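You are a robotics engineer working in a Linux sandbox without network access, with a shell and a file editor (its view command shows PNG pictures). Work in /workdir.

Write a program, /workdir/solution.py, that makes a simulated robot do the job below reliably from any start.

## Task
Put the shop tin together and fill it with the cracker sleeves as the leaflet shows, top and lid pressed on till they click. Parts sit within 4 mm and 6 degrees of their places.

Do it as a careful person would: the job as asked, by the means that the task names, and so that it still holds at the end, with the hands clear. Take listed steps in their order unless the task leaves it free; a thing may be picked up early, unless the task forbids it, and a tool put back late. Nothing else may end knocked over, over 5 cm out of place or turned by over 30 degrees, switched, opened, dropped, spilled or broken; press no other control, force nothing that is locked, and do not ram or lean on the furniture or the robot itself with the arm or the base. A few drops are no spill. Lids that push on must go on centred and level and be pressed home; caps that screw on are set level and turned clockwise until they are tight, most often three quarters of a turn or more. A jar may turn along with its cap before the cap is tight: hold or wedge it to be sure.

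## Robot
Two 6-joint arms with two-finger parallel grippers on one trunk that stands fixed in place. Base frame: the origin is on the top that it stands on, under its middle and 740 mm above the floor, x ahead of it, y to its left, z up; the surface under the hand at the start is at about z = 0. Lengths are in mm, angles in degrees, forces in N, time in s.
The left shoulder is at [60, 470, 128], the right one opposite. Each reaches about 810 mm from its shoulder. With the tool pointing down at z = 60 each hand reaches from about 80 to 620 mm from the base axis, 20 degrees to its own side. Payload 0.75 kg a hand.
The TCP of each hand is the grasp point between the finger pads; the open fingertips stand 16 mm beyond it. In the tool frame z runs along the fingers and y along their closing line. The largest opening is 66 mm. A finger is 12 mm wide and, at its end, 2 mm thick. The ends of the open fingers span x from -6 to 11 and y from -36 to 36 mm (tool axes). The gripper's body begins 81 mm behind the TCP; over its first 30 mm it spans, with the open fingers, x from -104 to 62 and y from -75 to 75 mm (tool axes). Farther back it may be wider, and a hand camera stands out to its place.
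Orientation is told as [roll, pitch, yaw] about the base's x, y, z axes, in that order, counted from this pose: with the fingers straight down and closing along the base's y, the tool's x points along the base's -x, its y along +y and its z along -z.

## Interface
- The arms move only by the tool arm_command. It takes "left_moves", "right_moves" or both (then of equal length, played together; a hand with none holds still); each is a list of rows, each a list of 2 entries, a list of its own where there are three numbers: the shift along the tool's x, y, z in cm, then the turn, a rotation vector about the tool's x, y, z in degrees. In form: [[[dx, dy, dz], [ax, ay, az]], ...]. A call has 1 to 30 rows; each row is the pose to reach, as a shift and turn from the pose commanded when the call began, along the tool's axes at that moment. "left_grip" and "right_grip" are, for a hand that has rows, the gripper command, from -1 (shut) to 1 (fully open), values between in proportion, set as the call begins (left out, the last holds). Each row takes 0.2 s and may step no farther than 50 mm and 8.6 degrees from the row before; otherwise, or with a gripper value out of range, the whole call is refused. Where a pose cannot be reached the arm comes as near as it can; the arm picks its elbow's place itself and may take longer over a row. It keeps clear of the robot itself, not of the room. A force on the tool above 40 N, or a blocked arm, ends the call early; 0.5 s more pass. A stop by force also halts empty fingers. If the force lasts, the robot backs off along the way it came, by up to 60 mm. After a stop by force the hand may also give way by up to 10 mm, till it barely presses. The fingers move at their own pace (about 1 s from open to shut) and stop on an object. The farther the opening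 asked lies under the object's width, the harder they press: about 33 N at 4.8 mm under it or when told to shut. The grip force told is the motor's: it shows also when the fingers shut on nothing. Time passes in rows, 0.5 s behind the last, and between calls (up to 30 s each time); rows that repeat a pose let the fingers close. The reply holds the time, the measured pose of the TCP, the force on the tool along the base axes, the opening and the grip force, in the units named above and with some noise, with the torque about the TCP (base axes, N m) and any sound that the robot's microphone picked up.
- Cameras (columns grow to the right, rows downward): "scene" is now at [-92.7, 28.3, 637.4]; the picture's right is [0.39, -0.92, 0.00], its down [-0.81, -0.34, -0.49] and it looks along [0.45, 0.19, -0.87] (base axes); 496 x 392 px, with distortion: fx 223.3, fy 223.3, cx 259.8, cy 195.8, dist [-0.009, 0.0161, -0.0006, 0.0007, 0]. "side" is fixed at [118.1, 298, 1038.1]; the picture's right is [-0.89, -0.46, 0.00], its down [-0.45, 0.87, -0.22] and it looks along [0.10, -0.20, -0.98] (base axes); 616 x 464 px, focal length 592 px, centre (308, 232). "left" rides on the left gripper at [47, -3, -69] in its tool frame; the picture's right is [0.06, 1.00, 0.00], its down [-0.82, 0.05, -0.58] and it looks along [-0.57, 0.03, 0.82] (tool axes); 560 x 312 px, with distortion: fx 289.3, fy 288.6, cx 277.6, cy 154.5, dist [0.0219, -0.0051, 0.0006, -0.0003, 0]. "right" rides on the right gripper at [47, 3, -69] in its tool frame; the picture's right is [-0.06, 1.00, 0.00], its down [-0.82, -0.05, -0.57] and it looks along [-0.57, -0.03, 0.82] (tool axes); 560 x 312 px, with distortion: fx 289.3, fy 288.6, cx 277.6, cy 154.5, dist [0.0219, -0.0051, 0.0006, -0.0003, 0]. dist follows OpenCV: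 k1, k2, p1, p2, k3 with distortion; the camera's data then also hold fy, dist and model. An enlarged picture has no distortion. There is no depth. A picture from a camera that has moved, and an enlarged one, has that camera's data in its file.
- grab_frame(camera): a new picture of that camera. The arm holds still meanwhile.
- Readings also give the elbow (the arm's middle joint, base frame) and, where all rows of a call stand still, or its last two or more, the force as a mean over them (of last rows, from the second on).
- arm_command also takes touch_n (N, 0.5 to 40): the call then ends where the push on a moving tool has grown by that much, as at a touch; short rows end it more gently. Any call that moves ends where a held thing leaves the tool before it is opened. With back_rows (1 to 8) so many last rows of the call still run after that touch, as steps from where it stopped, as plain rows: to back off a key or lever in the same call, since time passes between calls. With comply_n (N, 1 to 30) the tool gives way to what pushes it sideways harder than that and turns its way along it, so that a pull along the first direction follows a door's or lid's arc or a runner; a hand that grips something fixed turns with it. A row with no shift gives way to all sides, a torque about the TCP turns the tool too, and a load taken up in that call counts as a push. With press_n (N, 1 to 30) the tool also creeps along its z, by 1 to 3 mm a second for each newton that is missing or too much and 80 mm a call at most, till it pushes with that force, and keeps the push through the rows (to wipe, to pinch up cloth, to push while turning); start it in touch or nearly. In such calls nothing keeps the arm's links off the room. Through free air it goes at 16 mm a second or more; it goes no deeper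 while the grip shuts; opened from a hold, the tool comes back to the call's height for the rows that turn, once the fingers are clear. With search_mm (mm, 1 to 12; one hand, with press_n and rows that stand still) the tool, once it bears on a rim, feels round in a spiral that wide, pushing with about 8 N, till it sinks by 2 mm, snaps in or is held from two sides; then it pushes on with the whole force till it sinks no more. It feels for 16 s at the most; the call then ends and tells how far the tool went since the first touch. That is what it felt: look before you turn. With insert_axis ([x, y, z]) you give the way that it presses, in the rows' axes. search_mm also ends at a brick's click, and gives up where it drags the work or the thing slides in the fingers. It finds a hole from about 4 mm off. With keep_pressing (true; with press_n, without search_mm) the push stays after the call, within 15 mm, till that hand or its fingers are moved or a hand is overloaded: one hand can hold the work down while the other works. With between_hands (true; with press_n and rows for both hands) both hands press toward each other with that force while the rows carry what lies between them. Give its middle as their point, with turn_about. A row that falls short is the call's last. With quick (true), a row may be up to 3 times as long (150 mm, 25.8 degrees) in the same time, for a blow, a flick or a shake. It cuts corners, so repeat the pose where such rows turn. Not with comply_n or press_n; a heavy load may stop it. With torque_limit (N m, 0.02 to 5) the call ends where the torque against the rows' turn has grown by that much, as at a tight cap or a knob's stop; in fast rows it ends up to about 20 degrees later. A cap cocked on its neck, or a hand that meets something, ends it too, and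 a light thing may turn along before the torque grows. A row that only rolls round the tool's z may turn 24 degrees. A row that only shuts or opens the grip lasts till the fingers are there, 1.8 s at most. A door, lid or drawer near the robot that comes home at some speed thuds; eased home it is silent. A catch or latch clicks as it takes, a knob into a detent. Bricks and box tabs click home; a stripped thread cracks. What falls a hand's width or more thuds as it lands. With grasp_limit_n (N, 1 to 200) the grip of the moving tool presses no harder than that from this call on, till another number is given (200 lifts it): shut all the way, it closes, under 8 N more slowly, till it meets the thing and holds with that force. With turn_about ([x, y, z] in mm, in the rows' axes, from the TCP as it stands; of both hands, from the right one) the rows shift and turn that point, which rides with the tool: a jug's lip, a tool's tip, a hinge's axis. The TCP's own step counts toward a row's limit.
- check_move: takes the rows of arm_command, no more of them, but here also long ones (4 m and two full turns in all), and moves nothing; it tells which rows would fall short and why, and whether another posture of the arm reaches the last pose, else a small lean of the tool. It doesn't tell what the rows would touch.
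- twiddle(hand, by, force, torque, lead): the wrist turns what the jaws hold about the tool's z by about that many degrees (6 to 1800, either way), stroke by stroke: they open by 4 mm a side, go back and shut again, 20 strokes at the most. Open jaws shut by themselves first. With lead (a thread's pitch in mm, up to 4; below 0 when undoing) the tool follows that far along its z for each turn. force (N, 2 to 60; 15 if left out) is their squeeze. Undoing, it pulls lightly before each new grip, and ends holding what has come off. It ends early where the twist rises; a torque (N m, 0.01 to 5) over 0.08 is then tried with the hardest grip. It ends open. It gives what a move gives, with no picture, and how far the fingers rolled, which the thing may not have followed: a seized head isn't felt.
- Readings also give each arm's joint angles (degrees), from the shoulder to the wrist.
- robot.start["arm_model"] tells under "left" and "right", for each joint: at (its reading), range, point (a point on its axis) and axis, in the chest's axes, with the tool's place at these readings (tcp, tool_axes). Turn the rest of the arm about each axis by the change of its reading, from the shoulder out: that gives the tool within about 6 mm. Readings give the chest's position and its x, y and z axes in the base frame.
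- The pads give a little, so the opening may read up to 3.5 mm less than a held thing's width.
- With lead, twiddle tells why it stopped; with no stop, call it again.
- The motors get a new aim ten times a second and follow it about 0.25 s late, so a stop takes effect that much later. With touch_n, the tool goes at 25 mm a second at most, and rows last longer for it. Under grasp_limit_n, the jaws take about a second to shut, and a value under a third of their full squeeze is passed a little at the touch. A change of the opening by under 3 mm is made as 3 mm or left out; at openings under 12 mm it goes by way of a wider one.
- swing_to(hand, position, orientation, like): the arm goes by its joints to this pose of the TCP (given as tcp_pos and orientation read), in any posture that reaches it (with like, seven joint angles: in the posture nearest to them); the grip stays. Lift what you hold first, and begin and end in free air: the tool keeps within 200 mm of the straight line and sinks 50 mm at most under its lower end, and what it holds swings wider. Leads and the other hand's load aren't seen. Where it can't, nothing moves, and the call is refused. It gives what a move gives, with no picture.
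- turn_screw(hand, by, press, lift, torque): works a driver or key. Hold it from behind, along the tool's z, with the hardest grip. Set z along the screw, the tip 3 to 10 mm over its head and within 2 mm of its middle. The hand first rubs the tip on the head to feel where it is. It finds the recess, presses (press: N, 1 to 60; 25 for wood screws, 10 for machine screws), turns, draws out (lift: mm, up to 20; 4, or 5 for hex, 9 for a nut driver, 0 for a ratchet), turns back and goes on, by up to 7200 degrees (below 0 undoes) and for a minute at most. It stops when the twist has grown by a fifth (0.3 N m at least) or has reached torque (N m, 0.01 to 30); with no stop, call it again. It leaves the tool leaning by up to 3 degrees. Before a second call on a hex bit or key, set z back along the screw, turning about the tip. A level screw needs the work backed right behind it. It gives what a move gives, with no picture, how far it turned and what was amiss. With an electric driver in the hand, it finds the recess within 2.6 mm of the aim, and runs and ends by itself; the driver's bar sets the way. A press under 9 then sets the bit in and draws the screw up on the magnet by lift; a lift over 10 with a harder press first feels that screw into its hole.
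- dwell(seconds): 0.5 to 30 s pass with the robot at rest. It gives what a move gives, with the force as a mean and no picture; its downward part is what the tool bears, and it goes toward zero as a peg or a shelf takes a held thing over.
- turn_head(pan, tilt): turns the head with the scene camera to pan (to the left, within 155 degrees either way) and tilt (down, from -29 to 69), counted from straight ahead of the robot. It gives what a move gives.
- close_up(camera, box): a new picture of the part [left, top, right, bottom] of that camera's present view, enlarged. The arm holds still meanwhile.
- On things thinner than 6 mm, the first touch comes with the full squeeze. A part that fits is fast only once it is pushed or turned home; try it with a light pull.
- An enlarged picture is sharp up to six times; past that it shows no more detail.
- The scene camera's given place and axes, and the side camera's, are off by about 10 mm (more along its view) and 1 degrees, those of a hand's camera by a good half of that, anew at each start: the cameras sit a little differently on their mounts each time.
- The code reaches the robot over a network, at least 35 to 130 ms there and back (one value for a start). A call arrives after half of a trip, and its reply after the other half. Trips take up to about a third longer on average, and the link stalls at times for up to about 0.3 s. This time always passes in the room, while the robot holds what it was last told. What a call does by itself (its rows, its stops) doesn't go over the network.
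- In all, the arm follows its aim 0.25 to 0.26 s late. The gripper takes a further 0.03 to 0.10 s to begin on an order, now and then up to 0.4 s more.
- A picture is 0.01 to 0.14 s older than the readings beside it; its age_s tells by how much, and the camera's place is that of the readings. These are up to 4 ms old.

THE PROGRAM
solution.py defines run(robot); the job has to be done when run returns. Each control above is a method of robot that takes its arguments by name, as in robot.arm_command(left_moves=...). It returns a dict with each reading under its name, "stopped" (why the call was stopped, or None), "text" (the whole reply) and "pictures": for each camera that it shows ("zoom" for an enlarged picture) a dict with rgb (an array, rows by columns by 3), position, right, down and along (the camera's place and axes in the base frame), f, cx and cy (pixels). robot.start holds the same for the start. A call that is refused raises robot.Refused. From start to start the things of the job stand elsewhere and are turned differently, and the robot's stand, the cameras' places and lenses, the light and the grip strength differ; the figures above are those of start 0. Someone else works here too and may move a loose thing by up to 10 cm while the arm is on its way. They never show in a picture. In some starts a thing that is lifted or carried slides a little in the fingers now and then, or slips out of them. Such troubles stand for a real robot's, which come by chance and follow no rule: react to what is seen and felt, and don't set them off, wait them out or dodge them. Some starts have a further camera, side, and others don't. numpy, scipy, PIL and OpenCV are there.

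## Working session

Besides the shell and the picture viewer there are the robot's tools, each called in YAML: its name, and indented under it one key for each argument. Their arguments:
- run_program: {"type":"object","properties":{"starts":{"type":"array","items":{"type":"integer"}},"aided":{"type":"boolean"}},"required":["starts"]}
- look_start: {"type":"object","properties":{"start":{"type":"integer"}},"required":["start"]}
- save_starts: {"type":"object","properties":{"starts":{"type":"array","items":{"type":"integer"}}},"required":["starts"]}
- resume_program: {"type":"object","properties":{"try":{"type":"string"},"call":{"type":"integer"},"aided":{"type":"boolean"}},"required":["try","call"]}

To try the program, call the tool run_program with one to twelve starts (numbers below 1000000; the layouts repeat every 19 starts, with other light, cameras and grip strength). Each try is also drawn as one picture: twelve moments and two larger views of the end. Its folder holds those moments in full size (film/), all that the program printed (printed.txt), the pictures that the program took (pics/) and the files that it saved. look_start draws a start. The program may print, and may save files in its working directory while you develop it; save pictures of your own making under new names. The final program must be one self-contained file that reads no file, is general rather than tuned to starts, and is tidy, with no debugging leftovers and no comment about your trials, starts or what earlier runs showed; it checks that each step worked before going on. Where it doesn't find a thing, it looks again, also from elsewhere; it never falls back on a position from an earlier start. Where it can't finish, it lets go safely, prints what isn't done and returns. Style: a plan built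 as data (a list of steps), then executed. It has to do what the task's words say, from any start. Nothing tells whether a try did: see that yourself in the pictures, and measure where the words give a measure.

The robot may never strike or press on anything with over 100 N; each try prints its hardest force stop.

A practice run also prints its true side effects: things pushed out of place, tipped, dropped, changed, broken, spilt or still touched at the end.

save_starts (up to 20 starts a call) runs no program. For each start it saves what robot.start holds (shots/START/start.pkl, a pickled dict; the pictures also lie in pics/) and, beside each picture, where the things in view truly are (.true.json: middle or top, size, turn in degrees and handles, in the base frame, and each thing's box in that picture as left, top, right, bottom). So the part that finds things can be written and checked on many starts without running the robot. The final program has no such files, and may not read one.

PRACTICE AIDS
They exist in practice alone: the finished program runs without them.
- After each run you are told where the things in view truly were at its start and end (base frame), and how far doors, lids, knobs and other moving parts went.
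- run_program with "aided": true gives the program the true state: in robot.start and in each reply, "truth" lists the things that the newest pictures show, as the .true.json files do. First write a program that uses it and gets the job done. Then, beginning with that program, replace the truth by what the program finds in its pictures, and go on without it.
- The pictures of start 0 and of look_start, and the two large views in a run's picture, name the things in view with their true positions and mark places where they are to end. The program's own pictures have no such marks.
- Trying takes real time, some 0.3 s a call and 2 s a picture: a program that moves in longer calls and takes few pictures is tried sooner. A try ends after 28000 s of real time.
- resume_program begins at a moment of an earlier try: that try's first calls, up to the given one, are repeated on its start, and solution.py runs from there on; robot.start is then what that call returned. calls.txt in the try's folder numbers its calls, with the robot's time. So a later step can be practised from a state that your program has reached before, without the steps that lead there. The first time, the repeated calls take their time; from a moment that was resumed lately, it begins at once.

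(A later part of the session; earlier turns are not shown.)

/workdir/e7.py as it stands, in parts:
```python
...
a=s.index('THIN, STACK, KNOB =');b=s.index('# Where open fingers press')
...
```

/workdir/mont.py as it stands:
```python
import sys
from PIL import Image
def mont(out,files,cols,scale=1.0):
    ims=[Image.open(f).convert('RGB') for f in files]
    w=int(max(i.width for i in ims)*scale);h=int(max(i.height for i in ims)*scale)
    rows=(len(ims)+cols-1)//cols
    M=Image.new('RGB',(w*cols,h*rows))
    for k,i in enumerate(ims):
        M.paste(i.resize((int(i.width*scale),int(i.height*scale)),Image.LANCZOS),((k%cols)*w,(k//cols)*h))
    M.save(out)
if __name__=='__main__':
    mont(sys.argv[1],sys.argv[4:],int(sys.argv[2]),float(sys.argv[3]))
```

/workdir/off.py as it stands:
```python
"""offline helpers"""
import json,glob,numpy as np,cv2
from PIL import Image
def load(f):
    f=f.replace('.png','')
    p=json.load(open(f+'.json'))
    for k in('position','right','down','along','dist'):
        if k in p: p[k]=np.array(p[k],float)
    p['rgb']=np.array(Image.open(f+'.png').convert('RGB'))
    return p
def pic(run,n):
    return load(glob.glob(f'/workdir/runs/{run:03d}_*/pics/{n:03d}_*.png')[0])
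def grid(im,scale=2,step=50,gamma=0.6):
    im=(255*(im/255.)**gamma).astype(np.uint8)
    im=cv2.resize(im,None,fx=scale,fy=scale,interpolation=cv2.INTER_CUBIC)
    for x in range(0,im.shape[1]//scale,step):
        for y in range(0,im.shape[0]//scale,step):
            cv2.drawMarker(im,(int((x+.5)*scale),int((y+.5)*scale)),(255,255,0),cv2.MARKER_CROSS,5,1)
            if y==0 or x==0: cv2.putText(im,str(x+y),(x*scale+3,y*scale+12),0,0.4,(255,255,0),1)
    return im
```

View /workdir/v/a.png

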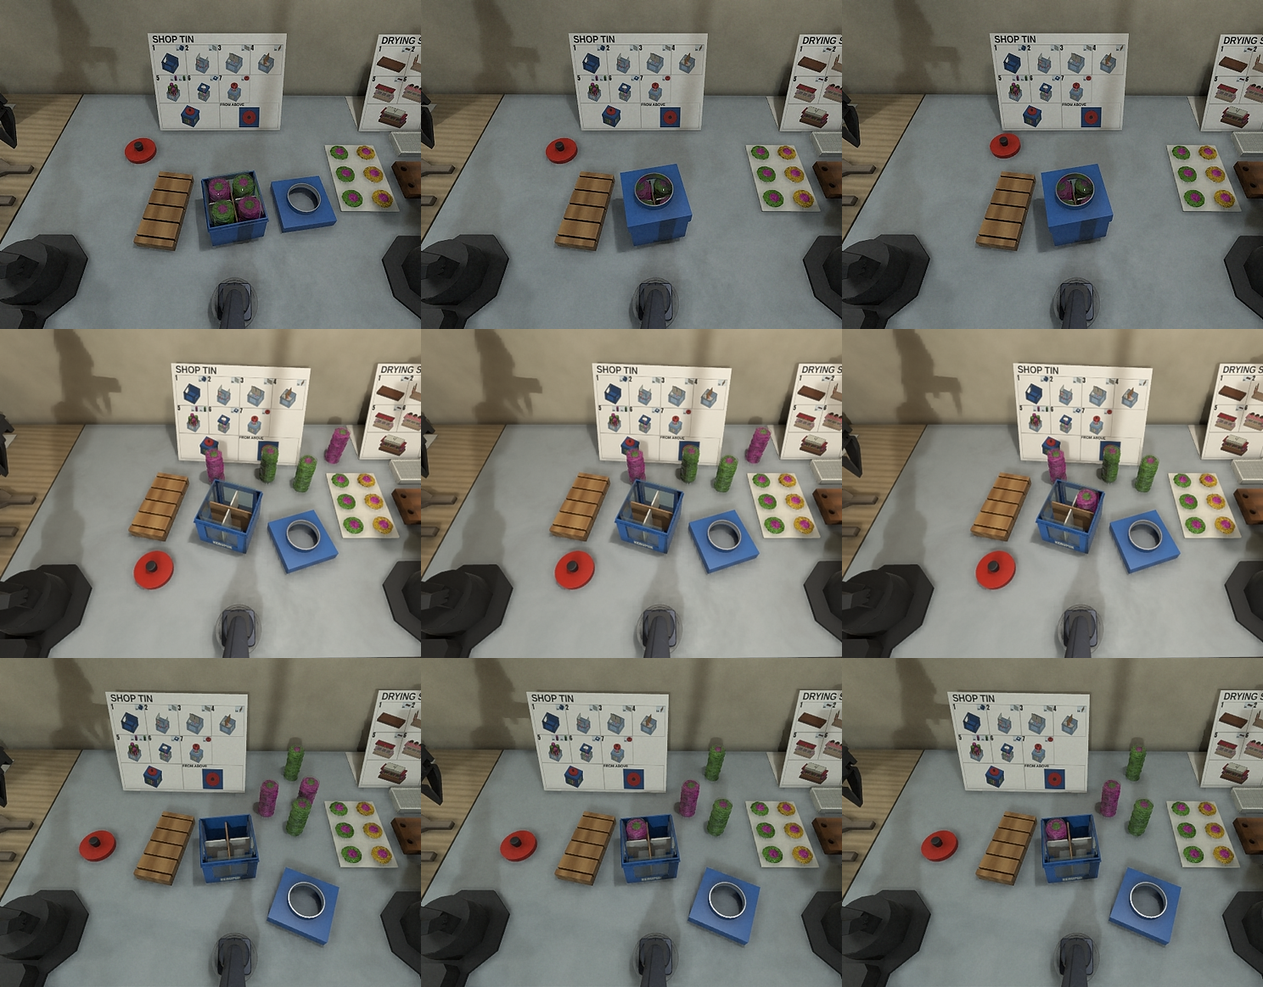

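run_program:
  starts: [5010,5011,5012,5013,5014,5015,5016,5017,5018,5019]

```text
start 5010: the program ran to its end; ended at 1221 s after 822 calls; force stops 0; side effects: none; picture: runs/027_start5010/film.png
truly, at the start (base frame, mm): blue shop tin middle [330.0, 4.0, 58.0], turned 85.0 degrees; clear pane middle [220.0, 173.0, 74.0], turned -87.0 degrees; clear pane middle [265.0, 175.0, 74.0], turned -87.0 degrees; clear pane middle [310.0, 178.0, 74.0], turned -87.0 degrees; white divider middle [353.0, 180.0, 62.0], turned -87.0 degrees; brown divider middle [398.0, 183.0, 62.0], turned -87.0 degrees; green cracker sleeve middle [478.0, -1.0, 63.0], turned 54.0 degrees; green cracker sleeve middle [486.0, -122.0, 63.0], turned 92.0 degrees; pink cracker sleeve middle [363.0, -189.0, 63.0], turned -79.0 degrees; pink cracker sleeve middle [475.0, -204.0, 63.0], turned 174.0 degrees; blue tin top middle [130.0, -167.0, 26.0], turned -167.0 degrees; red tin lid middle [212.0, 339.0, 20.0], turned -145.0 degrees; slotted block middle [308.0, 178.0, 17.0], turned -87.0 degrees; small green cracker middle [356.0, -335.0, 14.0], turned -20.0 degrees; small green cracker middle [271.0, -335.0, 14.0], turned -90.0 degrees; small green cracker middle [441.0, -335.0, 14.0], turned 50.0 degrees
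truly, at the end (base frame, mm): blue shop tin middle [331.0, 5.0, 58.0], turned 85.0 degrees; clear pane middle [393.0, 0.0, 66.0], turned -95.0 degrees; clear pane middle [337.0, 68.0, 66.0], turned -5.0 degrees; clear pane middle [325.0, -57.0, 66.0], turned -5.0 degrees; white divider middle [331.0, 6.0, 54.0], turned -95.0 degrees; brown divider middle [331.0, 5.0, 54.0], turned -5.0 degrees; green cracker sleeve middle [360.0, -28.0, 67.0], turned 49.0 degrees; green cracker sleeve middle [304.0, 39.0, 67.0], turned 117.0 degrees; pink cracker sleeve middle [365.0, 33.0, 67.0], turned -101.0 degrees; pink cracker sleeve middle [297.0, -24.0, 67.0], turned -147.0 degrees; blue tin top middle [331.0, 5.0, 131.0], turned 175.0 degrees; red tin lid middle [331.0, 5.0, 163.0], turned -164.0 degrees; bamboo post middle [228.0, -558.0, 69.0], turned -90.0 degrees; small yellow cracker middle [271.0, -421.0, 14.0], turned -60.0 degrees; small green cracker middle [271.0, -335.0, 14.0], turned -90.0 degrees; small yellow cracker middle [356.0, -421.0, 14.0], turned 10.0 degrees
The tin is put together, filled and closed.

start 5011: the program ran to its end; ended at 1232 s after 822 calls; force stops 0; side effects: none; picture: runs/027_start5011/film.png
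truly, at the start (base frame, mm): blue shop tin middle [307.0, 63.0, 58.0], turned -69.0 degrees; clear pane middle [282.0, 225.0, 74.0], turned -78.0 degrees; clear pane middle [326.0, 234.0, 74.0], turned -78.0 degrees; clear pane middle [370.0, 244.0, 74.0], turned -78.0 degrees; white divider middle [411.0, 253.0, 62.0], turned -78.0 degrees; brown divider middle [455.0, 262.0, 62.0], turned -78.0 degrees; green cracker sleeve middle [126.0, 80.0, 63.0], turned -128.0 degrees; green cracker sleeve middle [476.0, -32.0, 63.0], turned -156.0 degrees; pink cracker sleeve middle [552.0, -284.0, 63.0], turned -85.0 degrees; pink cracker sleeve middle [468.0, -167.0, 63.0], turned -133.0 degrees; blue tin top middle [341.0, -139.0, 26.0], turned 4.0 degrees; red tin lid middle [236.0, 422.0, 20.0], turned -124.0 degrees; slotted block middle [367.0, 243.0, 17.0], turned -78.0 degrees; small green cracker middle [356.0, -285.0, 14.0], turned -20.0 degrees; small green cracker middle [271.0, -285.0, 14.0], turned -90.0 degrees; small green cracker middle [441.0, -285.0, 14.0], turned 50.0 degrees
truly, at the end (base frame, mm): blue shop tin middle [307.0, 62.0, 58.0], turned -69.0 degrees; clear pane middle [249.0, 39.0, 66.0], turned -69.0 degrees; clear pane middle [286.0, 120.0, 66.0], turned 21.0 degrees; clear pane middle [330.0, 3.0, 66.0], turned 21.0 degrees; white divider middle [308.0, 61.0, 54.0], turned -69.0 degrees; brown divider middle [308.0, 61.0, 54.0], turned 21.0 degrees; green cracker sleeve middle [348.0, 44.0, 67.0], turned -153.0 degrees; green cracker sleeve middle [266.0, 80.0, 67.0], turned -135.0 degrees; pink cracker sleeve middle [324.0, 101.0, 67.0], turned -94.0 degrees; pink cracker sleeve middle [289.0, 21.0, 67.0], turned -97.0 degrees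; blue tin top middle [307.0, 62.0, 131.0], turned 21.0 degrees; red tin lid middle [307.0, 62.0, 163.0], turned -179.0 degrees; bamboo post middle [228.0, -508.0, 69.0], turned -90.0 degrees; small yellow cracker middle [271.0, -371.0, 14.0], turned -60.0 degrees; small yellow cracker middle [356.0, -371.0, 14.0], turned 10.0 degrees; post holder middle [228.0, -590.0, 10.0], turned -90.0 degrees
The tin is put together, filled and closed.

start 5012: the program ran to its end; ended at 1272 s after 842 calls; force stops 0; side effects: none; picture: runs/027_start5012/film.png
truly, at the start (base frame, mm): blue shop tin middle [269.0, -42.0, 58.0], turned -90.0 degrees; clear pane middle [95.0, 163.0, 74.0], turned -99.0 degrees; clear pane middle [140.0, 156.0, 74.0], turned -99.0 degrees; clear pane middle [184.0, 149.0, 74.0], turned -99.0 degrees; white divider middle [226.0, 142.0, 62.0], turned -99.0 degrees; brown divider middle [271.0, 135.0, 62.0], turned -99.0 degrees; green cracker sleeve middle [120.0, 23.0, 63.0], turned 78.0 degrees; green cracker sleeve middle [389.0, 43.0, 63.0], turned 84.0 degrees; pink cracker sleeve middle [412.0, -136.0, 63.0], turned -114.0 degrees; pink cracker sleeve middle [588.0, -235.0, 63.0], turned -10.0 degrees; blue tin top middle [215.0, -242.0, 26.0], turned -83.0 degrees; red tin lid middle [114.0, 307.0, 20.0], turned -99.0 degrees; slotted block middle [182.0, 149.0, 17.0], turned -99.0 degrees; tin leaflet middle [582.0, 31.0, 133.0], turned -88.0 degrees; small green cracker middle [306.0, -385.0, 14.0], turned -20.0 degrees; small green cracker middle [391.0, -385.0, 14.0], turned 50.0 degrees
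truly, at the end (base frame, mm): blue shop tin middle [269.0, -42.0, 58.0], turned -90.0 degrees; clear pane middle [206.0, -43.0, 66.0], turned -90.0 degrees; clear pane middle [268.0, -104.0, 66.0], turned -180.0 degrees; clear pane middle [269.0, 21.0, 66.0], turned 0.0 degrees; white divider middle [269.0, -43.0, 54.0], turned -90.0 degrees; brown divider middle [269.0, -42.0, 54.0], turned 180.0 degrees; green cracker sleeve middle [302.0, -73.0, 67.0], turned 124.0 degrees; green cracker sleeve middle [238.0, -12.0, 67.0], turned 84.0 degrees; pink cracker sleeve middle [300.0, -11.0, 67.0], turned -98.0 degrees; pink cracker sleeve middle [240.0, -74.0, 67.0], turned 7.0 degrees; blue tin top middle [269.0, -42.0, 131.0], turned -90.0 degrees; red tin lid middle [269.0, -42.0, 163.0], turned -83.0 degrees; small yellow cracker middle [221.0, -471.0, 14.0], turned -60.0 degrees; small green cracker middle [221.0, -385.0, 14.0], turned -90.0 degrees; small yellow cracker middle [306.0, -471.0, 14.0], turned 10.0 degrees; small green cracker middle [306.0, -385.0, 14.0], turned -20.0 degrees
While trying to calibrate the hands and cameras on the tin: the tin has been moved.
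The tin is put together, filled and closed.

start 5013: the program ran to its end; ended at 1155 s after 814 calls; force stops 0; side effects: none; picture: runs/027_start5013/film.png
truly, at the start (base frame, mm): blue shop tin middle [242.0, 16.0, 58.0], turned -94.0 degrees; clear pane middle [57.0, 193.0, 74.0], turned -97.0 degrees; clear pane middle [102.0, 187.0, 74.0], turned -97.0 degrees; clear pane middle [147.0, 181.0, 74.0], turned -97.0 degrees; white divider middle [189.0, 176.0, 62.0], turned -97.0 degrees; brown divider middle [234.0, 170.0, 62.0], turned -97.0 degrees; green cracker sleeve middle [550.0, -169.0, 63.0], turned 130.0 degrees; green cracker sleeve middle [392.0, -101.0, 63.0], turned -33.0 degrees; pink cracker sleeve middle [387.0, 131.0, 63.0], turned 145.0 degrees; pink cracker sleeve middle [405.0, -187.0, 63.0], turned -4.0 degrees; blue tin top middle [160.0, -175.0, 26.0], turned 10.0 degrees; red tin lid middle [295.0, 331.0, 20.0], turned 78.0 degrees; small green cracker middle [306.0, -335.0, 14.0], turned -20.0 degrees; small green cracker middle [221.0, -335.0, 14.0], turned -90.0 degrees; slotted block middle [144.0, 182.0, 17.0], turned -97.0 degrees; small green cracker middle [391.0, -335.0, 14.0], turned 50.0 degrees
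truly, at the end (base frame, mm): blue shop tin middle [244.0, 17.0, 58.0], turned -94.0 degrees; clear pane middle [181.0, 22.0, 66.0], turned -94.0 degrees; clear pane middle [247.0, 79.0, 66.0], turned -4.0 degrees; clear pane middle [240.0, -45.0, 66.0], turned 176.0 degrees; white divider middle [243.0, 16.0, 54.0], turned -94.0 degrees; brown divider middle [244.0, 16.0, 54.0], turned -4.0 degrees; green cracker sleeve middle [217.0, 53.0, 67.0], turned 157.0 degrees; green cracker sleeve middle [273.0, -15.0, 67.0], turned 38.0 degrees; pink cracker sleeve middle [278.0, 45.0, 67.0], turned 110.0 degrees; pink cracker sleeve middle [211.0, -11.0, 67.0], turned 8.0 degrees; blue tin top middle [244.0, 17.0, 131.0], turned -4.0 degrees; red tin lid middle [244.0, 17.0, 163.0], turned 33.0 degrees; bamboo post middle [178.0, -558.0, 69.0], turned -90.0 degrees; small yellow cracker middle [221.0, -421.0, 14.0], turned -60.0 degrees; small yellow cracker middle [306.0, -421.0, 14.0], turned 10.0 degrees; small green cracker middle [221.0, -335.0, 14.0], turned -90.0 degrees
The tin is put together, filled and closed.

start 5014: the program ran to its end; ended at 1200 s after 828 calls; force stops 0; side effects: none; picture: runs/027_start5014/film.png
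truly, at the start (base frame, mm): blue shop tin middle [316.0, 10.0, 58.0], turned -90.0 degrees; clear pane middle [257.0, 155.0, 74.0], turned -72.0 degrees; clear pane middle [300.0, 169.0, 74.0], turned -72.0 degrees; clear pane middle [343.0, 183.0, 74.0], turned -72.0 degrees; white divider middle [383.0, 197.0, 62.0], turned -72.0 degrees; brown divider middle [426.0, 211.0, 62.0], turned -72.0 degrees; green cracker sleeve middle [463.0, -141.0, 63.0], turned -108.0 degrees; green cracker sleeve middle [508.0, -232.0, 63.0], turned -101.0 degrees; pink cracker sleeve middle [450.0, 48.0, 63.0], turned -53.0 degrees; pink cracker sleeve middle [489.0, -64.0, 63.0], turned -102.0 degrees; blue tin top middle [272.0, -178.0, 26.0], turned 123.0 degrees; red tin lid middle [374.0, 347.0, 20.0], turned -21.0 degrees; slotted block middle [341.0, 183.0, 17.0], turned -72.0 degrees; small green cracker middle [356.0, -335.0, 14.0], turned -20.0 degrees; small green cracker middle [271.0, -335.0, 14.0], turned -90.0 degrees; small green cracker middle [441.0, -335.0, 14.0], turned 50.0 degrees
truly, at the end (base frame, mm): blue shop tin middle [317.0, 12.0, 58.0], turned -90.0 degrees; clear pane middle [255.0, 12.0, 66.0], turned -90.0 degrees; clear pane middle [316.0, 75.0, 66.0], turned 0.0 degrees; clear pane middle [317.0, -50.0, 66.0], turned 0.0 degrees; white divider middle [317.0, 13.0, 54.0], turned -90.0 degrees; brown divider middle [316.0, 13.0, 54.0], turned 0.0 degrees; green cracker sleeve middle [286.0, 43.0, 67.0], turned -82.0 degrees; green cracker sleeve middle [349.0, -19.0, 67.0], turned -66.0 degrees; pink cracker sleeve middle [350.0, 42.0, 67.0], turned -69.0 degrees; pink cracker sleeve middle [286.0, -19.0, 67.0], turned -102.0 degrees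; blue tin top middle [317.0, 12.0, 131.0], turned 90.0 degrees; red tin lid middle [317.0, 12.0, 163.0], turned -67.0 degrees; bamboo post middle [228.0, -558.0, 69.0], turned -90.0 degrees; small yellow cracker middle [271.0, -421.0, 14.0], turned -60.0 degrees; small green cracker middle [271.0, -335.0, 14.0], turned -90.0 degrees; small yellow cracker middle [356.0, -421.0, 14.0], turned 10.0 degrees
The tin is put together, filled and closed.

start 5015: the program ran to its end; ended at 1233 s after 849 calls; force stops 0; side effects: none; picture: runs/027_start5015/film.png
truly, at the start (base frame, mm): blue shop tin middle [287.0, 2.0, 58.0], turned -95.0 degrees; clear pane middle [284.0, 168.0, 74.0], turned -78.0 degrees; clear pane middle [328.0, 177.0, 74.0], turned -78.0 degrees; clear pane middle [372.0, 186.0, 74.0], turned -78.0 degrees; white divider middle [414.0, 195.0, 62.0], turned -78.0 degrees; brown divider middle [459.0, 204.0, 62.0], turned -78.0 degrees; green cracker sleeve middle [629.0, -210.0, 63.0], turned -87.0 degrees; green cracker sleeve middle [452.0, -101.0, 63.0], turned -97.0 degrees; pink cracker sleeve middle [389.0, -214.0, 63.0], turned -101.0 degrees; pink cracker sleeve middle [469.0, -14.0, 63.0], turned -60.0 degrees; blue tin top middle [218.0, -175.0, 26.0], turned -81.0 degrees; red tin lid middle [76.0, 156.0, 20.0], turned 34.0 degrees; slotted block middle [370.0, 186.0, 17.0], turned -78.0 degrees; small green cracker middle [356.0, -335.0, 14.0], turned -20.0 degrees; small green cracker middle [271.0, -335.0, 14.0], turned -90.0 degrees; tin leaflet middle [627.0, 101.0, 133.0], turned -90.0 degrees
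truly, at the end (base frame, mm): blue shop tin middle [287.0, 3.0, 58.0], turned -95.0 degrees; clear pane middle [225.0, 9.0, 66.0], turned -95.0 degrees; clear pane middle [293.0, 66.0, 66.0], turned -5.0 degrees; clear pane middle [282.0, -60.0, 66.0], turned -5.0 degrees; white divider middle [289.0, 3.0, 54.0], turned -95.0 degrees; brown divider middle [288.0, 3.0, 54.0], turned -5.0 degrees; green cracker sleeve middle [261.0, 36.0, 67.0], turned -46.0 degrees; green cracker sleeve middle [316.0, -31.0, 67.0], turned -88.0 degrees; pink cracker sleeve middle [254.0, -26.0, 67.0], turned -90.0 degrees; pink cracker sleeve middle [322.0, 32.0, 67.0], turned -49.0 degrees; blue tin top middle [287.0, 3.0, 131.0], turned -95.0 degrees; red tin lid middle [287.0, 3.0, 163.0], turned 59.0 degrees; bamboo post middle [228.0, -558.0, 69.0], turned -90.0 degrees; small yellow cracker middle [271.0, -421.0, 14.0], turned -60.0 degrees; small green cracker middle [271.0, -335.0, 14.0], turned -90.0 degrees; small yellow cracker middle [356.0, -421.0, 14.0], turned 10.0 degrees
The tin is put together, filled and closed.

start 5016: the program ran to its end; ended at 1363 s after 920 calls; force stops 0; side effects: none; picture: runs/027_start5016/film.png
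truly, at the start (base frame, mm): blue shop tin middle [310.0, 41.0, 58.0], turned -87.0 degrees; clear pane middle [215.0, 301.0, 74.0], turned -102.0 degrees; clear pane middle [260.0, 292.0, 74.0], turned -102.0 degrees; clear pane middle [304.0, 283.0, 74.0], turned -102.0 degrees; white divider middle [345.0, 274.0, 62.0], turned -102.0 degrees; brown divider middle [390.0, 265.0, 62.0], turned -102.0 degrees; green cracker sleeve middle [143.0, 47.0, 63.0], turned -95.0 degrees; green cracker sleeve middle [438.0, 9.0, 63.0], turned 122.0 degrees; pink cracker sleeve middle [472.0, 139.0, 63.0], turned -81.0 degrees; pink cracker sleeve middle [451.0, -89.0, 63.0], turned -82.0 degrees; blue tin top middle [303.0, -140.0, 26.0], turned 1.0 degrees; red tin lid middle [355.0, 440.0, 20.0], turned -2.0 degrees; slotted block middle [301.0, 283.0, 17.0], turned -102.0 degrees; small green cracker middle [356.0, -285.0, 14.0], turned -20.0 degrees; small green cracker middle [271.0, -285.0, 14.0], turned -90.0 degrees; small green cracker middle [441.0, -285.0, 14.0], turned 50.0 degrees
truly, at the end (base frame, mm): blue shop tin middle [309.0, 42.0, 58.0], turned -88.0 degrees; clear pane middle [246.0, 41.0, 66.0], turned -88.0 degrees; clear pane middle [312.0, -20.0, 66.0], turned -177.0 degrees; clear pane middle [306.0, 105.0, 66.0], turned 3.0 degrees; white divider middle [309.0, 42.0, 54.0], turned -88.0 degrees; brown divider middle [310.0, 43.0, 54.0], turned 2.0 degrees; green cracker sleeve middle [277.0, 71.0, 67.0], turned -63.0 degrees; green cracker sleeve middle [343.0, 14.0, 67.0], turned 109.0 degrees; pink cracker sleeve middle [340.0, 75.0, 67.0], turned -109.0 degrees; pink cracker sleeve middle [279.0, 10.0, 67.0], turned -79.0 degrees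; blue tin top middle [309.0, 42.0, 131.0], turned 3.0 degrees; red tin lid middle [309.0, 42.0, 163.0], turned -60.0 degrees; bamboo post middle [228.0, -508.0, 69.0], turned -90.0 degrees; small yellow cracker middle [271.0, -371.0, 14.0], turned -60.0 degrees; small yellow cracker middle [356.0, -371.0, 14.0], turned 10.0 degrees; post holder middle [228.0, -590.0, 10.0], turned -90.0 degrees
While trying to calibrate the hands and cameras on the tin: the tin has been moved.
The tin is put together, filled and closed.

start 5017: the program ran to its end; ended at 1162 s after 826 calls; force stops 0; side effects: none; picture: runs/027_start5017/film.png
truly, at the start (base frame, mm): blue shop tin middle [361.0, 16.0, 58.0], turned 4.0 degrees; clear pane middle [279.0, 173.0, 74.0], turned -90.0 degrees; clear pane middle [324.0, 173.0, 74.0], turned -90.0 degrees; clear pane middle [369.0, 173.0, 74.0], turned -90.0 degrees; white divider middle [412.0, 173.0, 62.0], turned -90.0 degrees; brown divider middle [457.0, 173.0, 62.0], turned -90.0 degrees; green cracker sleeve middle [575.0, -204.0, 63.0], turned 161.0 degrees; green cracker sleeve middle [440.0, -128.0, 63.0], turned 128.0 degrees; pink cracker sleeve middle [199.0, 62.0, 63.0], turned 67.0 degrees; pink cracker sleeve middle [384.0, -250.0, 63.0], turned -3.0 degrees; blue tin top middle [240.0, -182.0, 26.0], turned -160.0 degrees; red tin lid middle [278.0, 345.0, 20.0], turned 45.0 degrees; slotted block middle [367.0, 173.0, 17.0], turned -90.0 degrees; small green cracker middle [356.0, -335.0, 14.0], turned -20.0 degrees; small green cracker middle [271.0, -335.0, 14.0], turned -90.0 degrees; small green cracker middle [441.0, -335.0, 14.0], turned 50.0 degrees
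truly, at the end (base frame, mm): blue shop tin middle [362.0, 15.0, 58.0], turned 5.0 degrees; clear pane middle [367.0, -48.0, 66.0], turned -175.0 degrees; clear pane middle [425.0, 21.0, 66.0], turned -86.0 degrees; clear pane middle [299.0, 9.0, 66.0], turned -86.0 degrees; white divider middle [362.0, 15.0, 54.0], turned 5.0 degrees; brown divider middle [361.0, 15.0, 54.0], turned -85.0 degrees; green cracker sleeve middle [391.0, 49.0, 67.0], turned 165.0 degrees; green cracker sleeve middle [334.0, -18.0, 67.0], turned 148.0 degrees; pink cracker sleeve middle [328.0, 44.0, 67.0], turned 116.0 degrees; pink cracker sleeve middle [395.0, -11.0, 67.0], turned 16.0 degrees; blue tin top middle [362.0, 15.0, 131.0], turned -175.0 degrees; red tin lid middle [362.0, 15.0, 163.0], turned 19.0 degrees; bamboo post middle [228.0, -558.0, 69.0], turned -90.0 degrees; small yellow cracker middle [271.0, -421.0, 14.0], turned -60.0 degrees; small green cracker middle [271.0, -335.0, 14.0], turned -90.0 degrees; small yellow cracker middle [356.0, -421.0, 14.0], turned 10.0 degrees
The tin is put together, filled and closed.

start 5018: the program ran to its end; ended at 1231 s after 861 calls; force stops 0; side effects: none; picture: runs/027_start5018/film.png
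truly, at the start (base frame, mm): blue shop tin middle [428.0, 5.0, 58.0], turned 75.0 degrees; clear pane middle [206.0, 199.0, 74.0], turned -97.0 degrees; clear pane middle [251.0, 193.0, 74.0], turned -97.0 degrees; clear pane middle [296.0, 187.0, 74.0], turned -97.0 degrees; white divider middle [338.0, 182.0, 62.0], turned -97.0 degrees; brown divider middle [383.0, 176.0, 62.0], turned -97.0 degrees; green cracker sleeve middle [401.0, -138.0, 63.0], turned -178.0 degrees; green cracker sleeve middle [398.0, -222.0, 63.0], turned 81.0 degrees; pink cracker sleeve middle [203.0, 14.0, 63.0], turned 24.0 degrees; pink cracker sleeve middle [582.0, -200.0, 63.0], turned -115.0 degrees; blue tin top middle [197.0, -166.0, 26.0], turned 80.0 degrees; red tin lid middle [321.0, 373.0, 20.0], turned -62.0 degrees; slotted block middle [294.0, 188.0, 17.0], turned -97.0 degrees; small green cracker middle [356.0, -335.0, 14.0], turned -20.0 degrees; small green cracker middle [271.0, -335.0, 14.0], turned -90.0 degrees; tin leaflet middle [634.0, 88.0, 133.0], turned -89.0 degrees
truly, at the end (base frame, mm): blue shop tin middle [429.0, 4.0, 58.0], turned 75.0 degrees; clear pane middle [489.0, -13.0, 66.0], turned -105.0 degrees; clear pane middle [446.0, 64.0, 66.0], turned -15.0 degrees; clear pane middle [413.0, -56.0, 66.0], turned 165.0 degrees; white divider middle [429.0, 5.0, 54.0], turned -105.0 degrees; brown divider middle [430.0, 5.0, 54.0], turned -15.0 degrees; green cracker sleeve middle [407.0, 42.0, 67.0], turned -164.0 degrees; green cracker sleeve middle [451.0, -34.0, 67.0], turned 81.0 degrees; pink cracker sleeve middle [392.0, -19.0, 67.0], turned 8.0 degrees; pink cracker sleeve middle [467.0, 25.0, 67.0], turned -87.0 degrees; blue tin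 top middle [429.0, 4.0, 131.0], turned 75.0 degrees; red tin lid middle [429.0, 4.0, 163.0], turned -124.0 degrees; bamboo post middle [228.0, -558.0, 69.0], turned -90.0 degrees; small yellow cracker middle [271.0, -421.0, 14.0], turned -60.0 degrees; small green cracker middle [271.0, -335.0, 14.0], turned -90.0 degrees; small yellow cracker middle [356.0, -421.0, 14.0], turned 10.0 degrees
The tin is put together, filled and closed.

start 5019: the program ran to its end; ended at 1195 s after 830 calls; force stops 0; side effects: none; picture: runs/027_start5019/film.png
truly, at the start (base frame, mm): blue shop tin middle [215.0, 5.0, 58.0], turned 101.0 degrees; clear pane middle [148.0, 201.0, 74.0], turned -97.0 degrees; clear pane middle [193.0, 195.0, 74.0], turned -97.0 degrees; clear pane middle [237.0, 190.0, 74.0], turned -97.0 degrees; white divider middle [280.0, 184.0, 62.0], turned -97.0 degrees; brown divider middle [325.0, 179.0, 62.0], turned -97.0 degrees; green cracker sleeve middle [457.0, 115.0, 63.0], turned -1.0 degrees; green cracker sleeve middle [435.0, 1.0, 63.0], turned 128.0 degrees; pink cracker sleeve middle [460.0, -110.0, 63.0], turned -108.0 degrees; pink cracker sleeve middle [605.0, -233.0, 63.0], turned 8.0 degrees; blue tin top middle [253.0, -185.0, 26.0], turned -171.0 degrees; red tin lid middle [449.0, 313.0, 20.0], turned 158.0 degrees; slotted block middle [235.0, 190.0, 17.0], turned -97.0 degrees; small green cracker middle [356.0, -335.0, 14.0], turned -20.0 degrees; small green cracker middle [271.0, -335.0, 14.0], turned -90.0 degrees; small green cracker middle [441.0, -335.0, 14.0], turned 50.0 degrees
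truly, at the end (base frame, mm): blue shop tin middle [215.0, 5.0, 58.0], turned 102.0 degrees; clear pane middle [277.0, 18.0, 66.0], turned -78.0 degrees; clear pane middle [202.0, 66.0, 66.0], turned 12.0 degrees; clear pane middle [229.0, -56.0, 66.0], turned -168.0 degrees; white divider middle [216.0, 5.0, 54.0], turned -78.0 degrees; brown divider middle [216.0, 5.0, 54.0], turned 12.0 degrees; green cracker sleeve middle [180.0, 28.0, 67.0], turned -19.0 degrees; green cracker sleeve middle [252.0, -21.0, 67.0], turned -132.0 degrees; pink cracker sleeve middle [192.0, -34.0, 67.0], turned -51.0 degrees; pink cracker sleeve middle [241.0, 39.0, 67.0], turned 49.0 degrees; blue tin top middle [215.0, 5.0, 131.0], turned -168.0 degrees; red tin lid middle [215.0, 5.0, 163.0], turned 109.0 degrees; bamboo post middle [228.0, -558.0, 69.0], turned -90.0 degrees; small yellow cracker middle [271.0, -421.0, 14.0], turned -60.0 degrees; small green cracker middle [271.0, -335.0, 14.0], turned -90.0 degrees; small yellow cracker middle [356.0, -421.0, 14.0], turned 10.0 degrees
The tin is put together, filled and closed.
```

```bash
cd /workdir && python - <<'E'
import re
s=open('chk26.py').read()
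new='''D={
5010:[(331,5,85),(393,0,-95),(337,68,-5),(325,-57,-5),(331,6,-95),(331,5,-5),(360,-28),(304,39),(365,33),(297,-24),(331,5,175),(331,5)],
5011:[(307,62,-69),(249,39,-69),(286,120,21),(330,3,21),(308,61,-69),(308,61,21),(348,44),(266,80),(324,101),(289,21),(307,62,21),(307,62)],
5012:[(269,-42,-90),(206,-43,-90),(268,-104,-180),(269,21,0),(269,-43,-90),(269,-42,180),(302,-73),(238,-12),(300,-11),(240,-74),(269,-42,-90),(269,-42)],
5013:[(244,17,-94),(181,22,-94),(247,79,-4),(240,-45,176),(243,16,-94),(244,16,-4),(217,53),(273,-15),(278,45),(211,-11),(244,17,-4),(244,17)],
5014:[(317,12,-90),(255,12,-90),(316,75,0),(317,-50,0),(317,13,-90),(316,13,0),(286,43),(349,-19),(350,42),(286,-19),(317,12,90),(317,12)],
5015:[(287,3,-95),(225,9,-95),(293,66,-5),(282,-60,-5),(289,3,-95),(288,3,-5),(261,36),(316,-31),(254,-26),(322,32),(287,3,-95),(287,3)],
5016:[(309,42,-88),(246,41,-88),(312,-20,-177),(306,105,3),(309,42,-88),(310,43,2),(277,71),(343,14),(340,75),(279,10),(309,42,3),(309,42)],
5017:[(362,15,5),(367,-48,-175),(425,21,-86),(299,9,-86),(362,15,5),(361,15,-85),(391,49),(334,-18),(328,44),(395,-11),(362,15,-175),(362,15)],
5018:[(429,4,75),(489,-13,-105),(446,64,-15),(413,-56,165),(429,5,-105),(430,5,-15),(407,42),(451,-34),(392,-19),(467,25),(429,4,75),(429,4)],
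5019:[(215,5,102),(277,18,-78),(202,66,12),(229,-56,-168),(216,5,-78),(216,5,12),(180,28),(252,-21),(192,-34),(241,39),(215,5,-168),(215,5)],
}
'''
open('chk27.py','w').write(re.sub(r'D=\{.*?\n\}\n',lambda m:new,s,flags=re.S))
E
python chk27.py
python - <<'E'
import glob, json
for r in (5012,5016):
    out=[]
    for f in sorted(glob.glob(f"/workdir/runs/027_start{r}/pics/*_zoom.json"), key=lambda s:int(s.split('/')[-1].split('_')[0])):
        n=int(f.split('/')[-1].split('_')[0]); d=json.load(open(f))
        if n<150: out.append(f"{n}{'S' if d['position'][2]>600 and d['position'][0]<0 else 'h'}{int(d['f'])}")
    print(r,*out)
E
```

```text
5010 11 seats [0.9 0.6 0.9 1.  0.  1.  1.3 0.5 0.9 0.  0. ] max mm 1.3 max deg 0.0
5011 11 seats [0.9 1.8 0.5 1.4 1.4 1.  1.  1.3 1.  0.  0. ] max mm 1.8 max deg 0.0
5012 11 seats [1.  1.4 0.  1.  0.  2.  1.  0.  2.2 0.  0. ] max mm 2.2 max deg 0.0
5013 11 seats [0.6 1.6 0.9 1.4 1.  3.4 1.1 1.2 0.8 0.  0. ] max mm 3.4 max deg 0.0
5014 11 seats [1.  1.  1.  1.  1.4 0.  1.  2.2 0.  0.  0. ] max mm 2.2 max deg 0.0
5015 11 seats [0.9 0.6 0.5 2.  1.  2.3 0.9 1.  1.6 0.  0. ] max mm 2.3 max deg 0.0
5016 11 seats [1.2 1.3 0.8 0.  1.4 0.9 2.7 1.4 0.1 0.  0. ] max mm 2.7 max deg 1.0
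5017 11 seats [0.5 0.6 0.6 0.  1.  0.9 0.6 0.9 2.3 0.  0. ] max mm 2.3 max deg 1.0
5018 11 seats [1.1 1.1 0.9 1.  1.4 0.1 0.1 1.4 0.9 0.  0. ] max mm 1.4 max deg 0.0
5019 11 seats [0.4 0.6 1.1 1.  1.  2.  2.1 2.4 3.5 0.  0. ] max mm 3.5 max deg 0.0
5012 9S243 10S292 11S745 12S1037 13S1037 14S334 16S616 17S292 18S844 21h290 22h290 28h290 30h290 33h315 39h294 41h326 45h293 49S852 54S298 55S823 56S1049 57S816 58S1049 59S860 62h290 68h290 70h328 73h355 77h307 81h290 85S875 87h290 88h290 93h290 96h302 98h290 103h308 106h324 109S875 110S305 112S349 113S659 114S599 115S867 116S788 117S836 118S1108 119S1002 120S1379 121S1180 122S1447 123S1035 125S1465 126S1111 127S1471 128S1097 129S1469 130S305 135h418 136S807 141h393 142S807
5016 9S214 10S292 11S762 12S1021 13S1021 14S355 16S677 17S292 18S838 21h290 22h290 28h290 32h290 34h290 40h290 42h293 46S829 51S289 52S798 53S1021 54S754 55S1021 56S829 59h290 65h290 67h290 70h331 74h295 80h290 83S805 86h290 87h290 92h290 95h297 98h290 101h290 106h291 110S805 111S279 112S360 113S633 114S602 116S910 117S797 118S901 119S1197 120S692 121S911 122S1010 123S1270 124S846 125S1103 126S1047 127S1288 128S1047 129S1270 130S1061 131S1289 132S1045 133S1287 134S1047 135S1270 136S951 137S1287 138S1047 139S1289 140S1047 141S1291 143S279 148h462 149S837
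```

```bash
cd /workdir && python - <<'E'
from mont import mont
p=lambda r,n:f"runs/027_start{r}/pics/{n:03d}_zoom.png"
mont("v/a.png",[p(5012,10),p(5012,18),p(5012,49),p(5012,54),p(5016,10),p(5016,18),p(5016,46),p(5016,51)],4,0.75)
E
```

```text
(no output)
```

View /workdir/v/a.png

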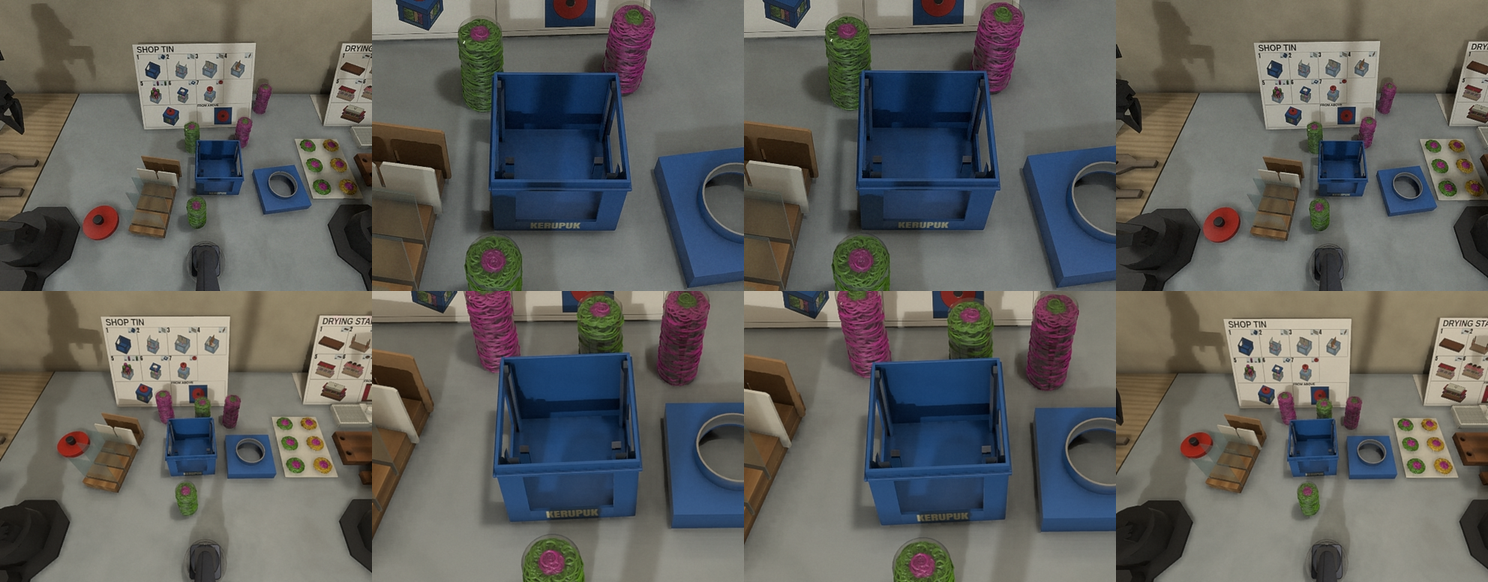

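```bash
cd /workdir && cat dev.py; cat t_sl.py; cat logwrap.py | head -50; cat runs/027_start5012/pics/018_zoom.json; grep -n "note(" src/*.py | cut -c1-170
```

```text
import glob,time
from off import *
src=''.join(open(f).read()+'\n' for f in sorted(glob.glob('/workdir/src/[0-8]*.py')))
exec(compile(src,'src','exec'))
def overlay(shot,items,scale=1,gamma=.7):
    im=(255*np.clip(shot.rgb/220.,0,1)**gamma).astype(np.uint8)
    if scale!=1: im=cv2.resize(im,None,fx=scale,fy=scale,interpolation=cv2.INTER_CUBIC)
    im=np.ascontiguousarray(im)
    for it in items:
        model,pose=it[:2]; col=it[2] if len(it)>2 else (255,255,0)
        e,air=model.visible(apply(inv(pose),shot.pose[:3,3]))
        P=apply(pose,e[:,:3]);k=~cut_by(shot.blockers,shot.pose[:3,3],P)
        for q in np.rint((shot.project(P[k])+.5)*scale-.5).astype(int):
            if 0<=q[0]<im.shape[1] and 0<=q[1]<im.shape[0]: im[q[1],q[0]]=col; im[q[1],q[0]-1]=col
    return im
def sheet(ims,cols,out='v/a.png',scale=1):
    h=max(i.shape[0] for i in ims);w=max(i.shape[1] for i in ims);rows=-(-len(ims)//cols)
    M=np.zeros((rows*h,cols*w,3),np.uint8)
    for k,i in enumerate(ims): M[k//cols*h:k//cols*h+i.shape[0],k%cols*w:k%cols*w+i.shape[1]]=i
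    if scale!=1: M=cv2.resize(M,None,fx=scale,fy=scale,interpolation=cv2.INTER_AREA)
    Image.fromarray(M).save('/workdir/'+out)
import pickle
def read_log(run):
    L=pickle.load(open(run+'/log.pkl','rb'))
    files=[f for f in sorted(glob.glob(run+'/pics/*.png'),key=lambda f:int(f.split('/')[-1].split('_')[0])) if '/000_' not in f];k=0
    for l in L[1:]:
        for c in l[3].get('pictures',{}):
            l[3]['file']=files[k];k+=1
    return L
def scatter(sets,xr,yr,size=640,step=.25,labels=True):
    im=np.full((size,size,3),255,np.uint8);px=lambda x,y:(int((x-xr[0])/(xr[1]-xr[0])*size),int((yr[1]-y)/(yr[1]-yr[0])*size))
    for x in np.arange(np.ceil(xr[0]/step)*step,xr[1],step): cv2.line(im,px(x,yr[0]),px(x,yr[1]),(220,220,220));cv2.putText(im,'%g'%round(x,3),(px(x,0)[0]+1,size-4),0,.35,(0,0,0))
    for y in np.arange(np.ceil(yr[0]/step)*step,yr[1],step): cv2.line(im,px(xr[0],y),px(xr[1],y),(220,220,220));cv2.putText(im,'%g'%round(y,3),(1,px(0,y)[1]-1),0,.35,(0,0,0))
    for k,(n,x,y,c) in enumerate(sets):
        for a,b in zip(x,y): cv2.circle(im,px(a,b),1,c,-1)
        if labels: cv2.putText(im,n,(size-130,14+14*k),0,.45,c)
    return im
def _solid(d): return Balls(d[1].astype(float)) if d[0]=='balls' else Drum(d[2][0],d[1][2],d[2][2],d[3]) if d[0]=='drum' else Box(*d[1:])
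def read_fits(run):
    run=run if '/' in run else sorted(glob.glob('/workdir/runs/'+run+'*'))[0]
    L=read_log(run);byn={l[0]:l for l in L};F=pickle.load(open(run+'/fits.pkl','rb'))
    for f in F:
        def shots(f=f):
            out=[]
            for (n,cam,white),pose,bl in f['shots']:
                sh=Shot(load(byn[n][3]['file']),pose,white,[_solid(d) for d in bl]);sh.tag=(n,cam);out.append(sh)
            return out
        f['load']=shots;f['n']=f['shots'][0][0][0];f['cams']=[s[0][1] for s in f['shots']];f['fit']=Fit(*f['fit'])
    return L,F
from dev import *
import re,sys
R=[]
for run in sorted(sum((glob.glob('runs/'+a+'*') for a in sys.argv[1:]),[])):
    L=pickle.load(open(run+'/log.pkl','rb'));O=open(run+'/out.txt').read()
    if '== 13' not in O: continue
    for l in L:
        tr=l[3].get('truth')
        if tr and sum('sleeve' in t['name'] for t in tr)>=4 and any(t['name']=='blue shop tin' for t in tr): last=tr
    tin=[t for t in last if t['name']=='blue shop tin'][0];T=inv(placed(*tin['centre'][:2],0,tin['yaw']))
    for k in (8,9,10,11):
        sec=O.split('== %d '%k)[1].split('== %d '%(k+1))[0];seat=PLAN[k].seat[:2,3]
        m=np.array(re.findall(r'check \w+ sleeve \S+ \d+ \[(.*?)\]',sec)[-1].split(),float)[:3];m=(T[:3,:3]@m)[:2]
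        e=min((apply(T,t['centre'])[:2]-seat for t in last if 'sleeve' in t['name']),key=np.linalg.norm)
        tilt=float(re.findall(r'release true .*? tilt (\d+)',sec)[-1])
        R.append([*m,*e,tilt,*np.sign(seat)])
R=np.array(R);a=np.linalg.norm(R[:,:2],axis=1);e=np.linalg.norm(R[:,2:4],axis=1)
print(len(R),'true pct 50/90/97/100',np.percentile(e,[50,90,97,100]).round(1),'measured',np.percentile(a,[50,90,97,100]).round(1))
print('resid rms',(R[:,2:4]-R[:,:2]).std(0).round(2),'mean outward true',(R[:,2:4]*R[:,5:]).mean(0).round(2),'meas',(R[:,:2]*R[:,5:]).mean(0).round(2))
print('by tilt',[(t,int((R[:,4]==t).sum()),round(float(np.sqrt((e[R[:,4]==t]**2).mean())),2)) for t in np.unique(R[:,4])])
print('worst (true,meas)',[(round(float(x),1),round(float(y),1)) for x,y in sorted(zip(e,a))[::-1][:12]])

import pickle as _pickle, time as _time, traceback as _tb
class Logged:
    def __init__(s,robot):
        s.r=robot; s.start=robot.start; s.Refused=robot.Refused; s.log=[]; s.n=0; s.truth={}; s.clock=0
        s.log.append((0,'start',{},s.strip(robot.start),0))
    def strip(s,r):
        s.clock=r.get('clock',s.clock); s.truth=r.get('truth',s.truth)
        if r.get('heard') or r.get('stopped'): note('!!',r.get('heard'),r.get('stopped'))
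        r=dict(r); r['pictures']={c:{k:v for k,v in p.items() if k!='rgb'} for c,p in r.get('pictures',{}).items()}; return r
    def save(s): _pickle.dump(s.log,open('log.pkl','wb')); _pickle.dump(FITS,open('fits.pkl','wb')); _pickle.dump(STATES,open('states.pkl','wb'))
    def __getattr__(s,name):
        def call(**kw):
            s.n+=1; t=_time.time()
            try: r=getattr(s.r,name)(**kw)
            except s.Refused as e:
                s.log.append((s.n,name,kw,{'refused':str(e)},0)); raise
            s.log.append((s.n,name,kw,s.strip(r),_time.time()-t)); return r
        return call
FITS=[];STATES={};R=None
def _dump(solids): return [('balls',s.balls.astype('f2')) if isinstance(s,Balls) else ('drum' if isinstance(s,Drum) else 'box',s.low,s.high,s.pose) for s in solids]
_shoot=Camera.shoot
def _shoot2(self,*a,**k):
    sh=_shoot(self,*a,**k); sh.tag=(R.n,self.name,np.ones(3) if self.white is None else self.white.copy()); return sh
Camera.shoot=_shoot2
_fit=fit
def fit(shots,model,guess,spread,pivot=None,**k):
    F=_fit(shots,model,guess,spread,pivot,**k)
    for s in shots:
        if getattr(s,'dumped',(None,))[0] is not s.blockers: s.dumped=(s.blockers,_dump(s.blockers))
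    FITS.append(dict(shots=[(s.tag,s.pose,s.dumped[1]) for s in shots],model=([n for n,v in globals().items() if v is model]+['?'])[0],guess=guess,spread=spread,pivot=pivot,fit=tuple(F)))
    return F
_out=open('out.txt','w')
NAMES={'blue shop tin':('tin',TIN),'clear pane':('pane',PANE),'white divider':('white divider',WHITE),'brown divider':('brown divider',BROWN),'green cracker sleeve':('green sleeve',GREEN),'pink cracker sleeve':('pink sleeve',PINK),'blue tin top':('top',TOP),'red tin lid':('lid',LID),'slotted block':('block',BLOCK)}
def _fmt(v):
    if isinstance(v,np.ndarray): return '['+' '.join('%g'%x for x in v.round(1 if abs(v).max()>1.0 or len(v)==6 else 2).ravel()+0.)+']'
    return '%g'%round(float(v),2) if isinstance(v,(float,np.floating)) else str(v)
def note(*a,truth=None,only=True):
    if not only: return
    a=list(a)
    if truth is not None and R.truth:
        mid=apply(truth.pose,[0,0,truth.model.height/2])
        c=[t for t in R.truth if NAMES.get(t['name'],[0])[0]==truth.name]
        if c:
            t=min(c,key=lambda t:np.linalg.norm(t['centre']-mid)); a+=['T-',t['centre']-mid,'tilt',t['tilt']]
    _out.write('%d/%d f%d '%(R.n if R else 0,R.clock if R else 0,len(FITS)-1)+' '.join(map(_fmt,a))+'\n');_out.flush()
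def note_error(e): note('TROUBLE',e if isinstance(e,Trouble) else _tb.format_exc())
def _state(j):
    ref=lambda c:None if c is None else (j.things+j.hands).index(c)
    seat=lambda t:next((k for k,s in enumerate(PLAN) if s.seat is t.seat and t.seat is not None),None)
{"position": [-76.5, -0.2, 641.3], "right": [-0.0012, -1.0, 0.0], "down": [-0.8196, 0.001, -0.573], "along": [0.573, -0.0007, -0.8196], "f": 844.9, "cx": 204.4, "cy": 136.3, "age_s": 0.034}src/40_rig.py:27:                hand.note(reply)
src/40_rig.py:114:        self.note(start)
src/40_rig.py:116:    def note(self, reply):
src/40_rig.py:172:                note("pressed", force, self.pose[:3, 3], self.link.clicks)
src/50_bench.py:103:            note("cand", thing.name, camera.name, merit, found.score, found.count, found.pose[:2, 3], yaw_of(found.pose))
src/50_bench.py:122:        note("orient", thing.name, np.array(scores))
src/50_bench.py:157:            note("slot", thing.name, found.score, found.count)
src/50_bench.py:170:                note("changed", thing.name, (abs(now - then).max(1) > 0.3).mean(), only=thing.lost)
src/55_calibrate.py:89:            note("calib", hand.name, good, hand.error, np.linalg.norm(again.miss(self.scene.error, self.tin.pose)))
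src/55_calibrate.py:92:        note("misses", misses, [round(s.score, 2) for s in sightings], self.scene.error)
src/70_job.py:91:        note("take", thing.name, hand.name, "lean", lean(choice.grasp), "cost", choice.cost)
src/70_job.py:116:        note("confirm", thing.name, found.score, found.count, twist_between(thing.pose, found.pose, thing.pose[:3, 3])[[0, 1, 5]], truth=thing)
src/70_job.py:162:                note("held up", short, "left", (hand.pose - goal)[2, 3])
src/70_job.py:206:        note("watch", thing.name, found.score, found.count, twist_between(thing.pose, found.pose, thing.pose[:3, 3]), "z", found.pose[2, 3], "open", han
src/70_job.py:232:            note("not in", miss, thing.pose[2, 3])
src/70_job.py:241:            note("down", "drop", drop, "left", thing.pose[2, 3] - floor - drop)
src/70_job.py:262:            note("check", thing.name, found.score, found.count, miss, len(shots), truth=thing)
src/70_job.py:284:        note("press", hand.name, lean(place))
```

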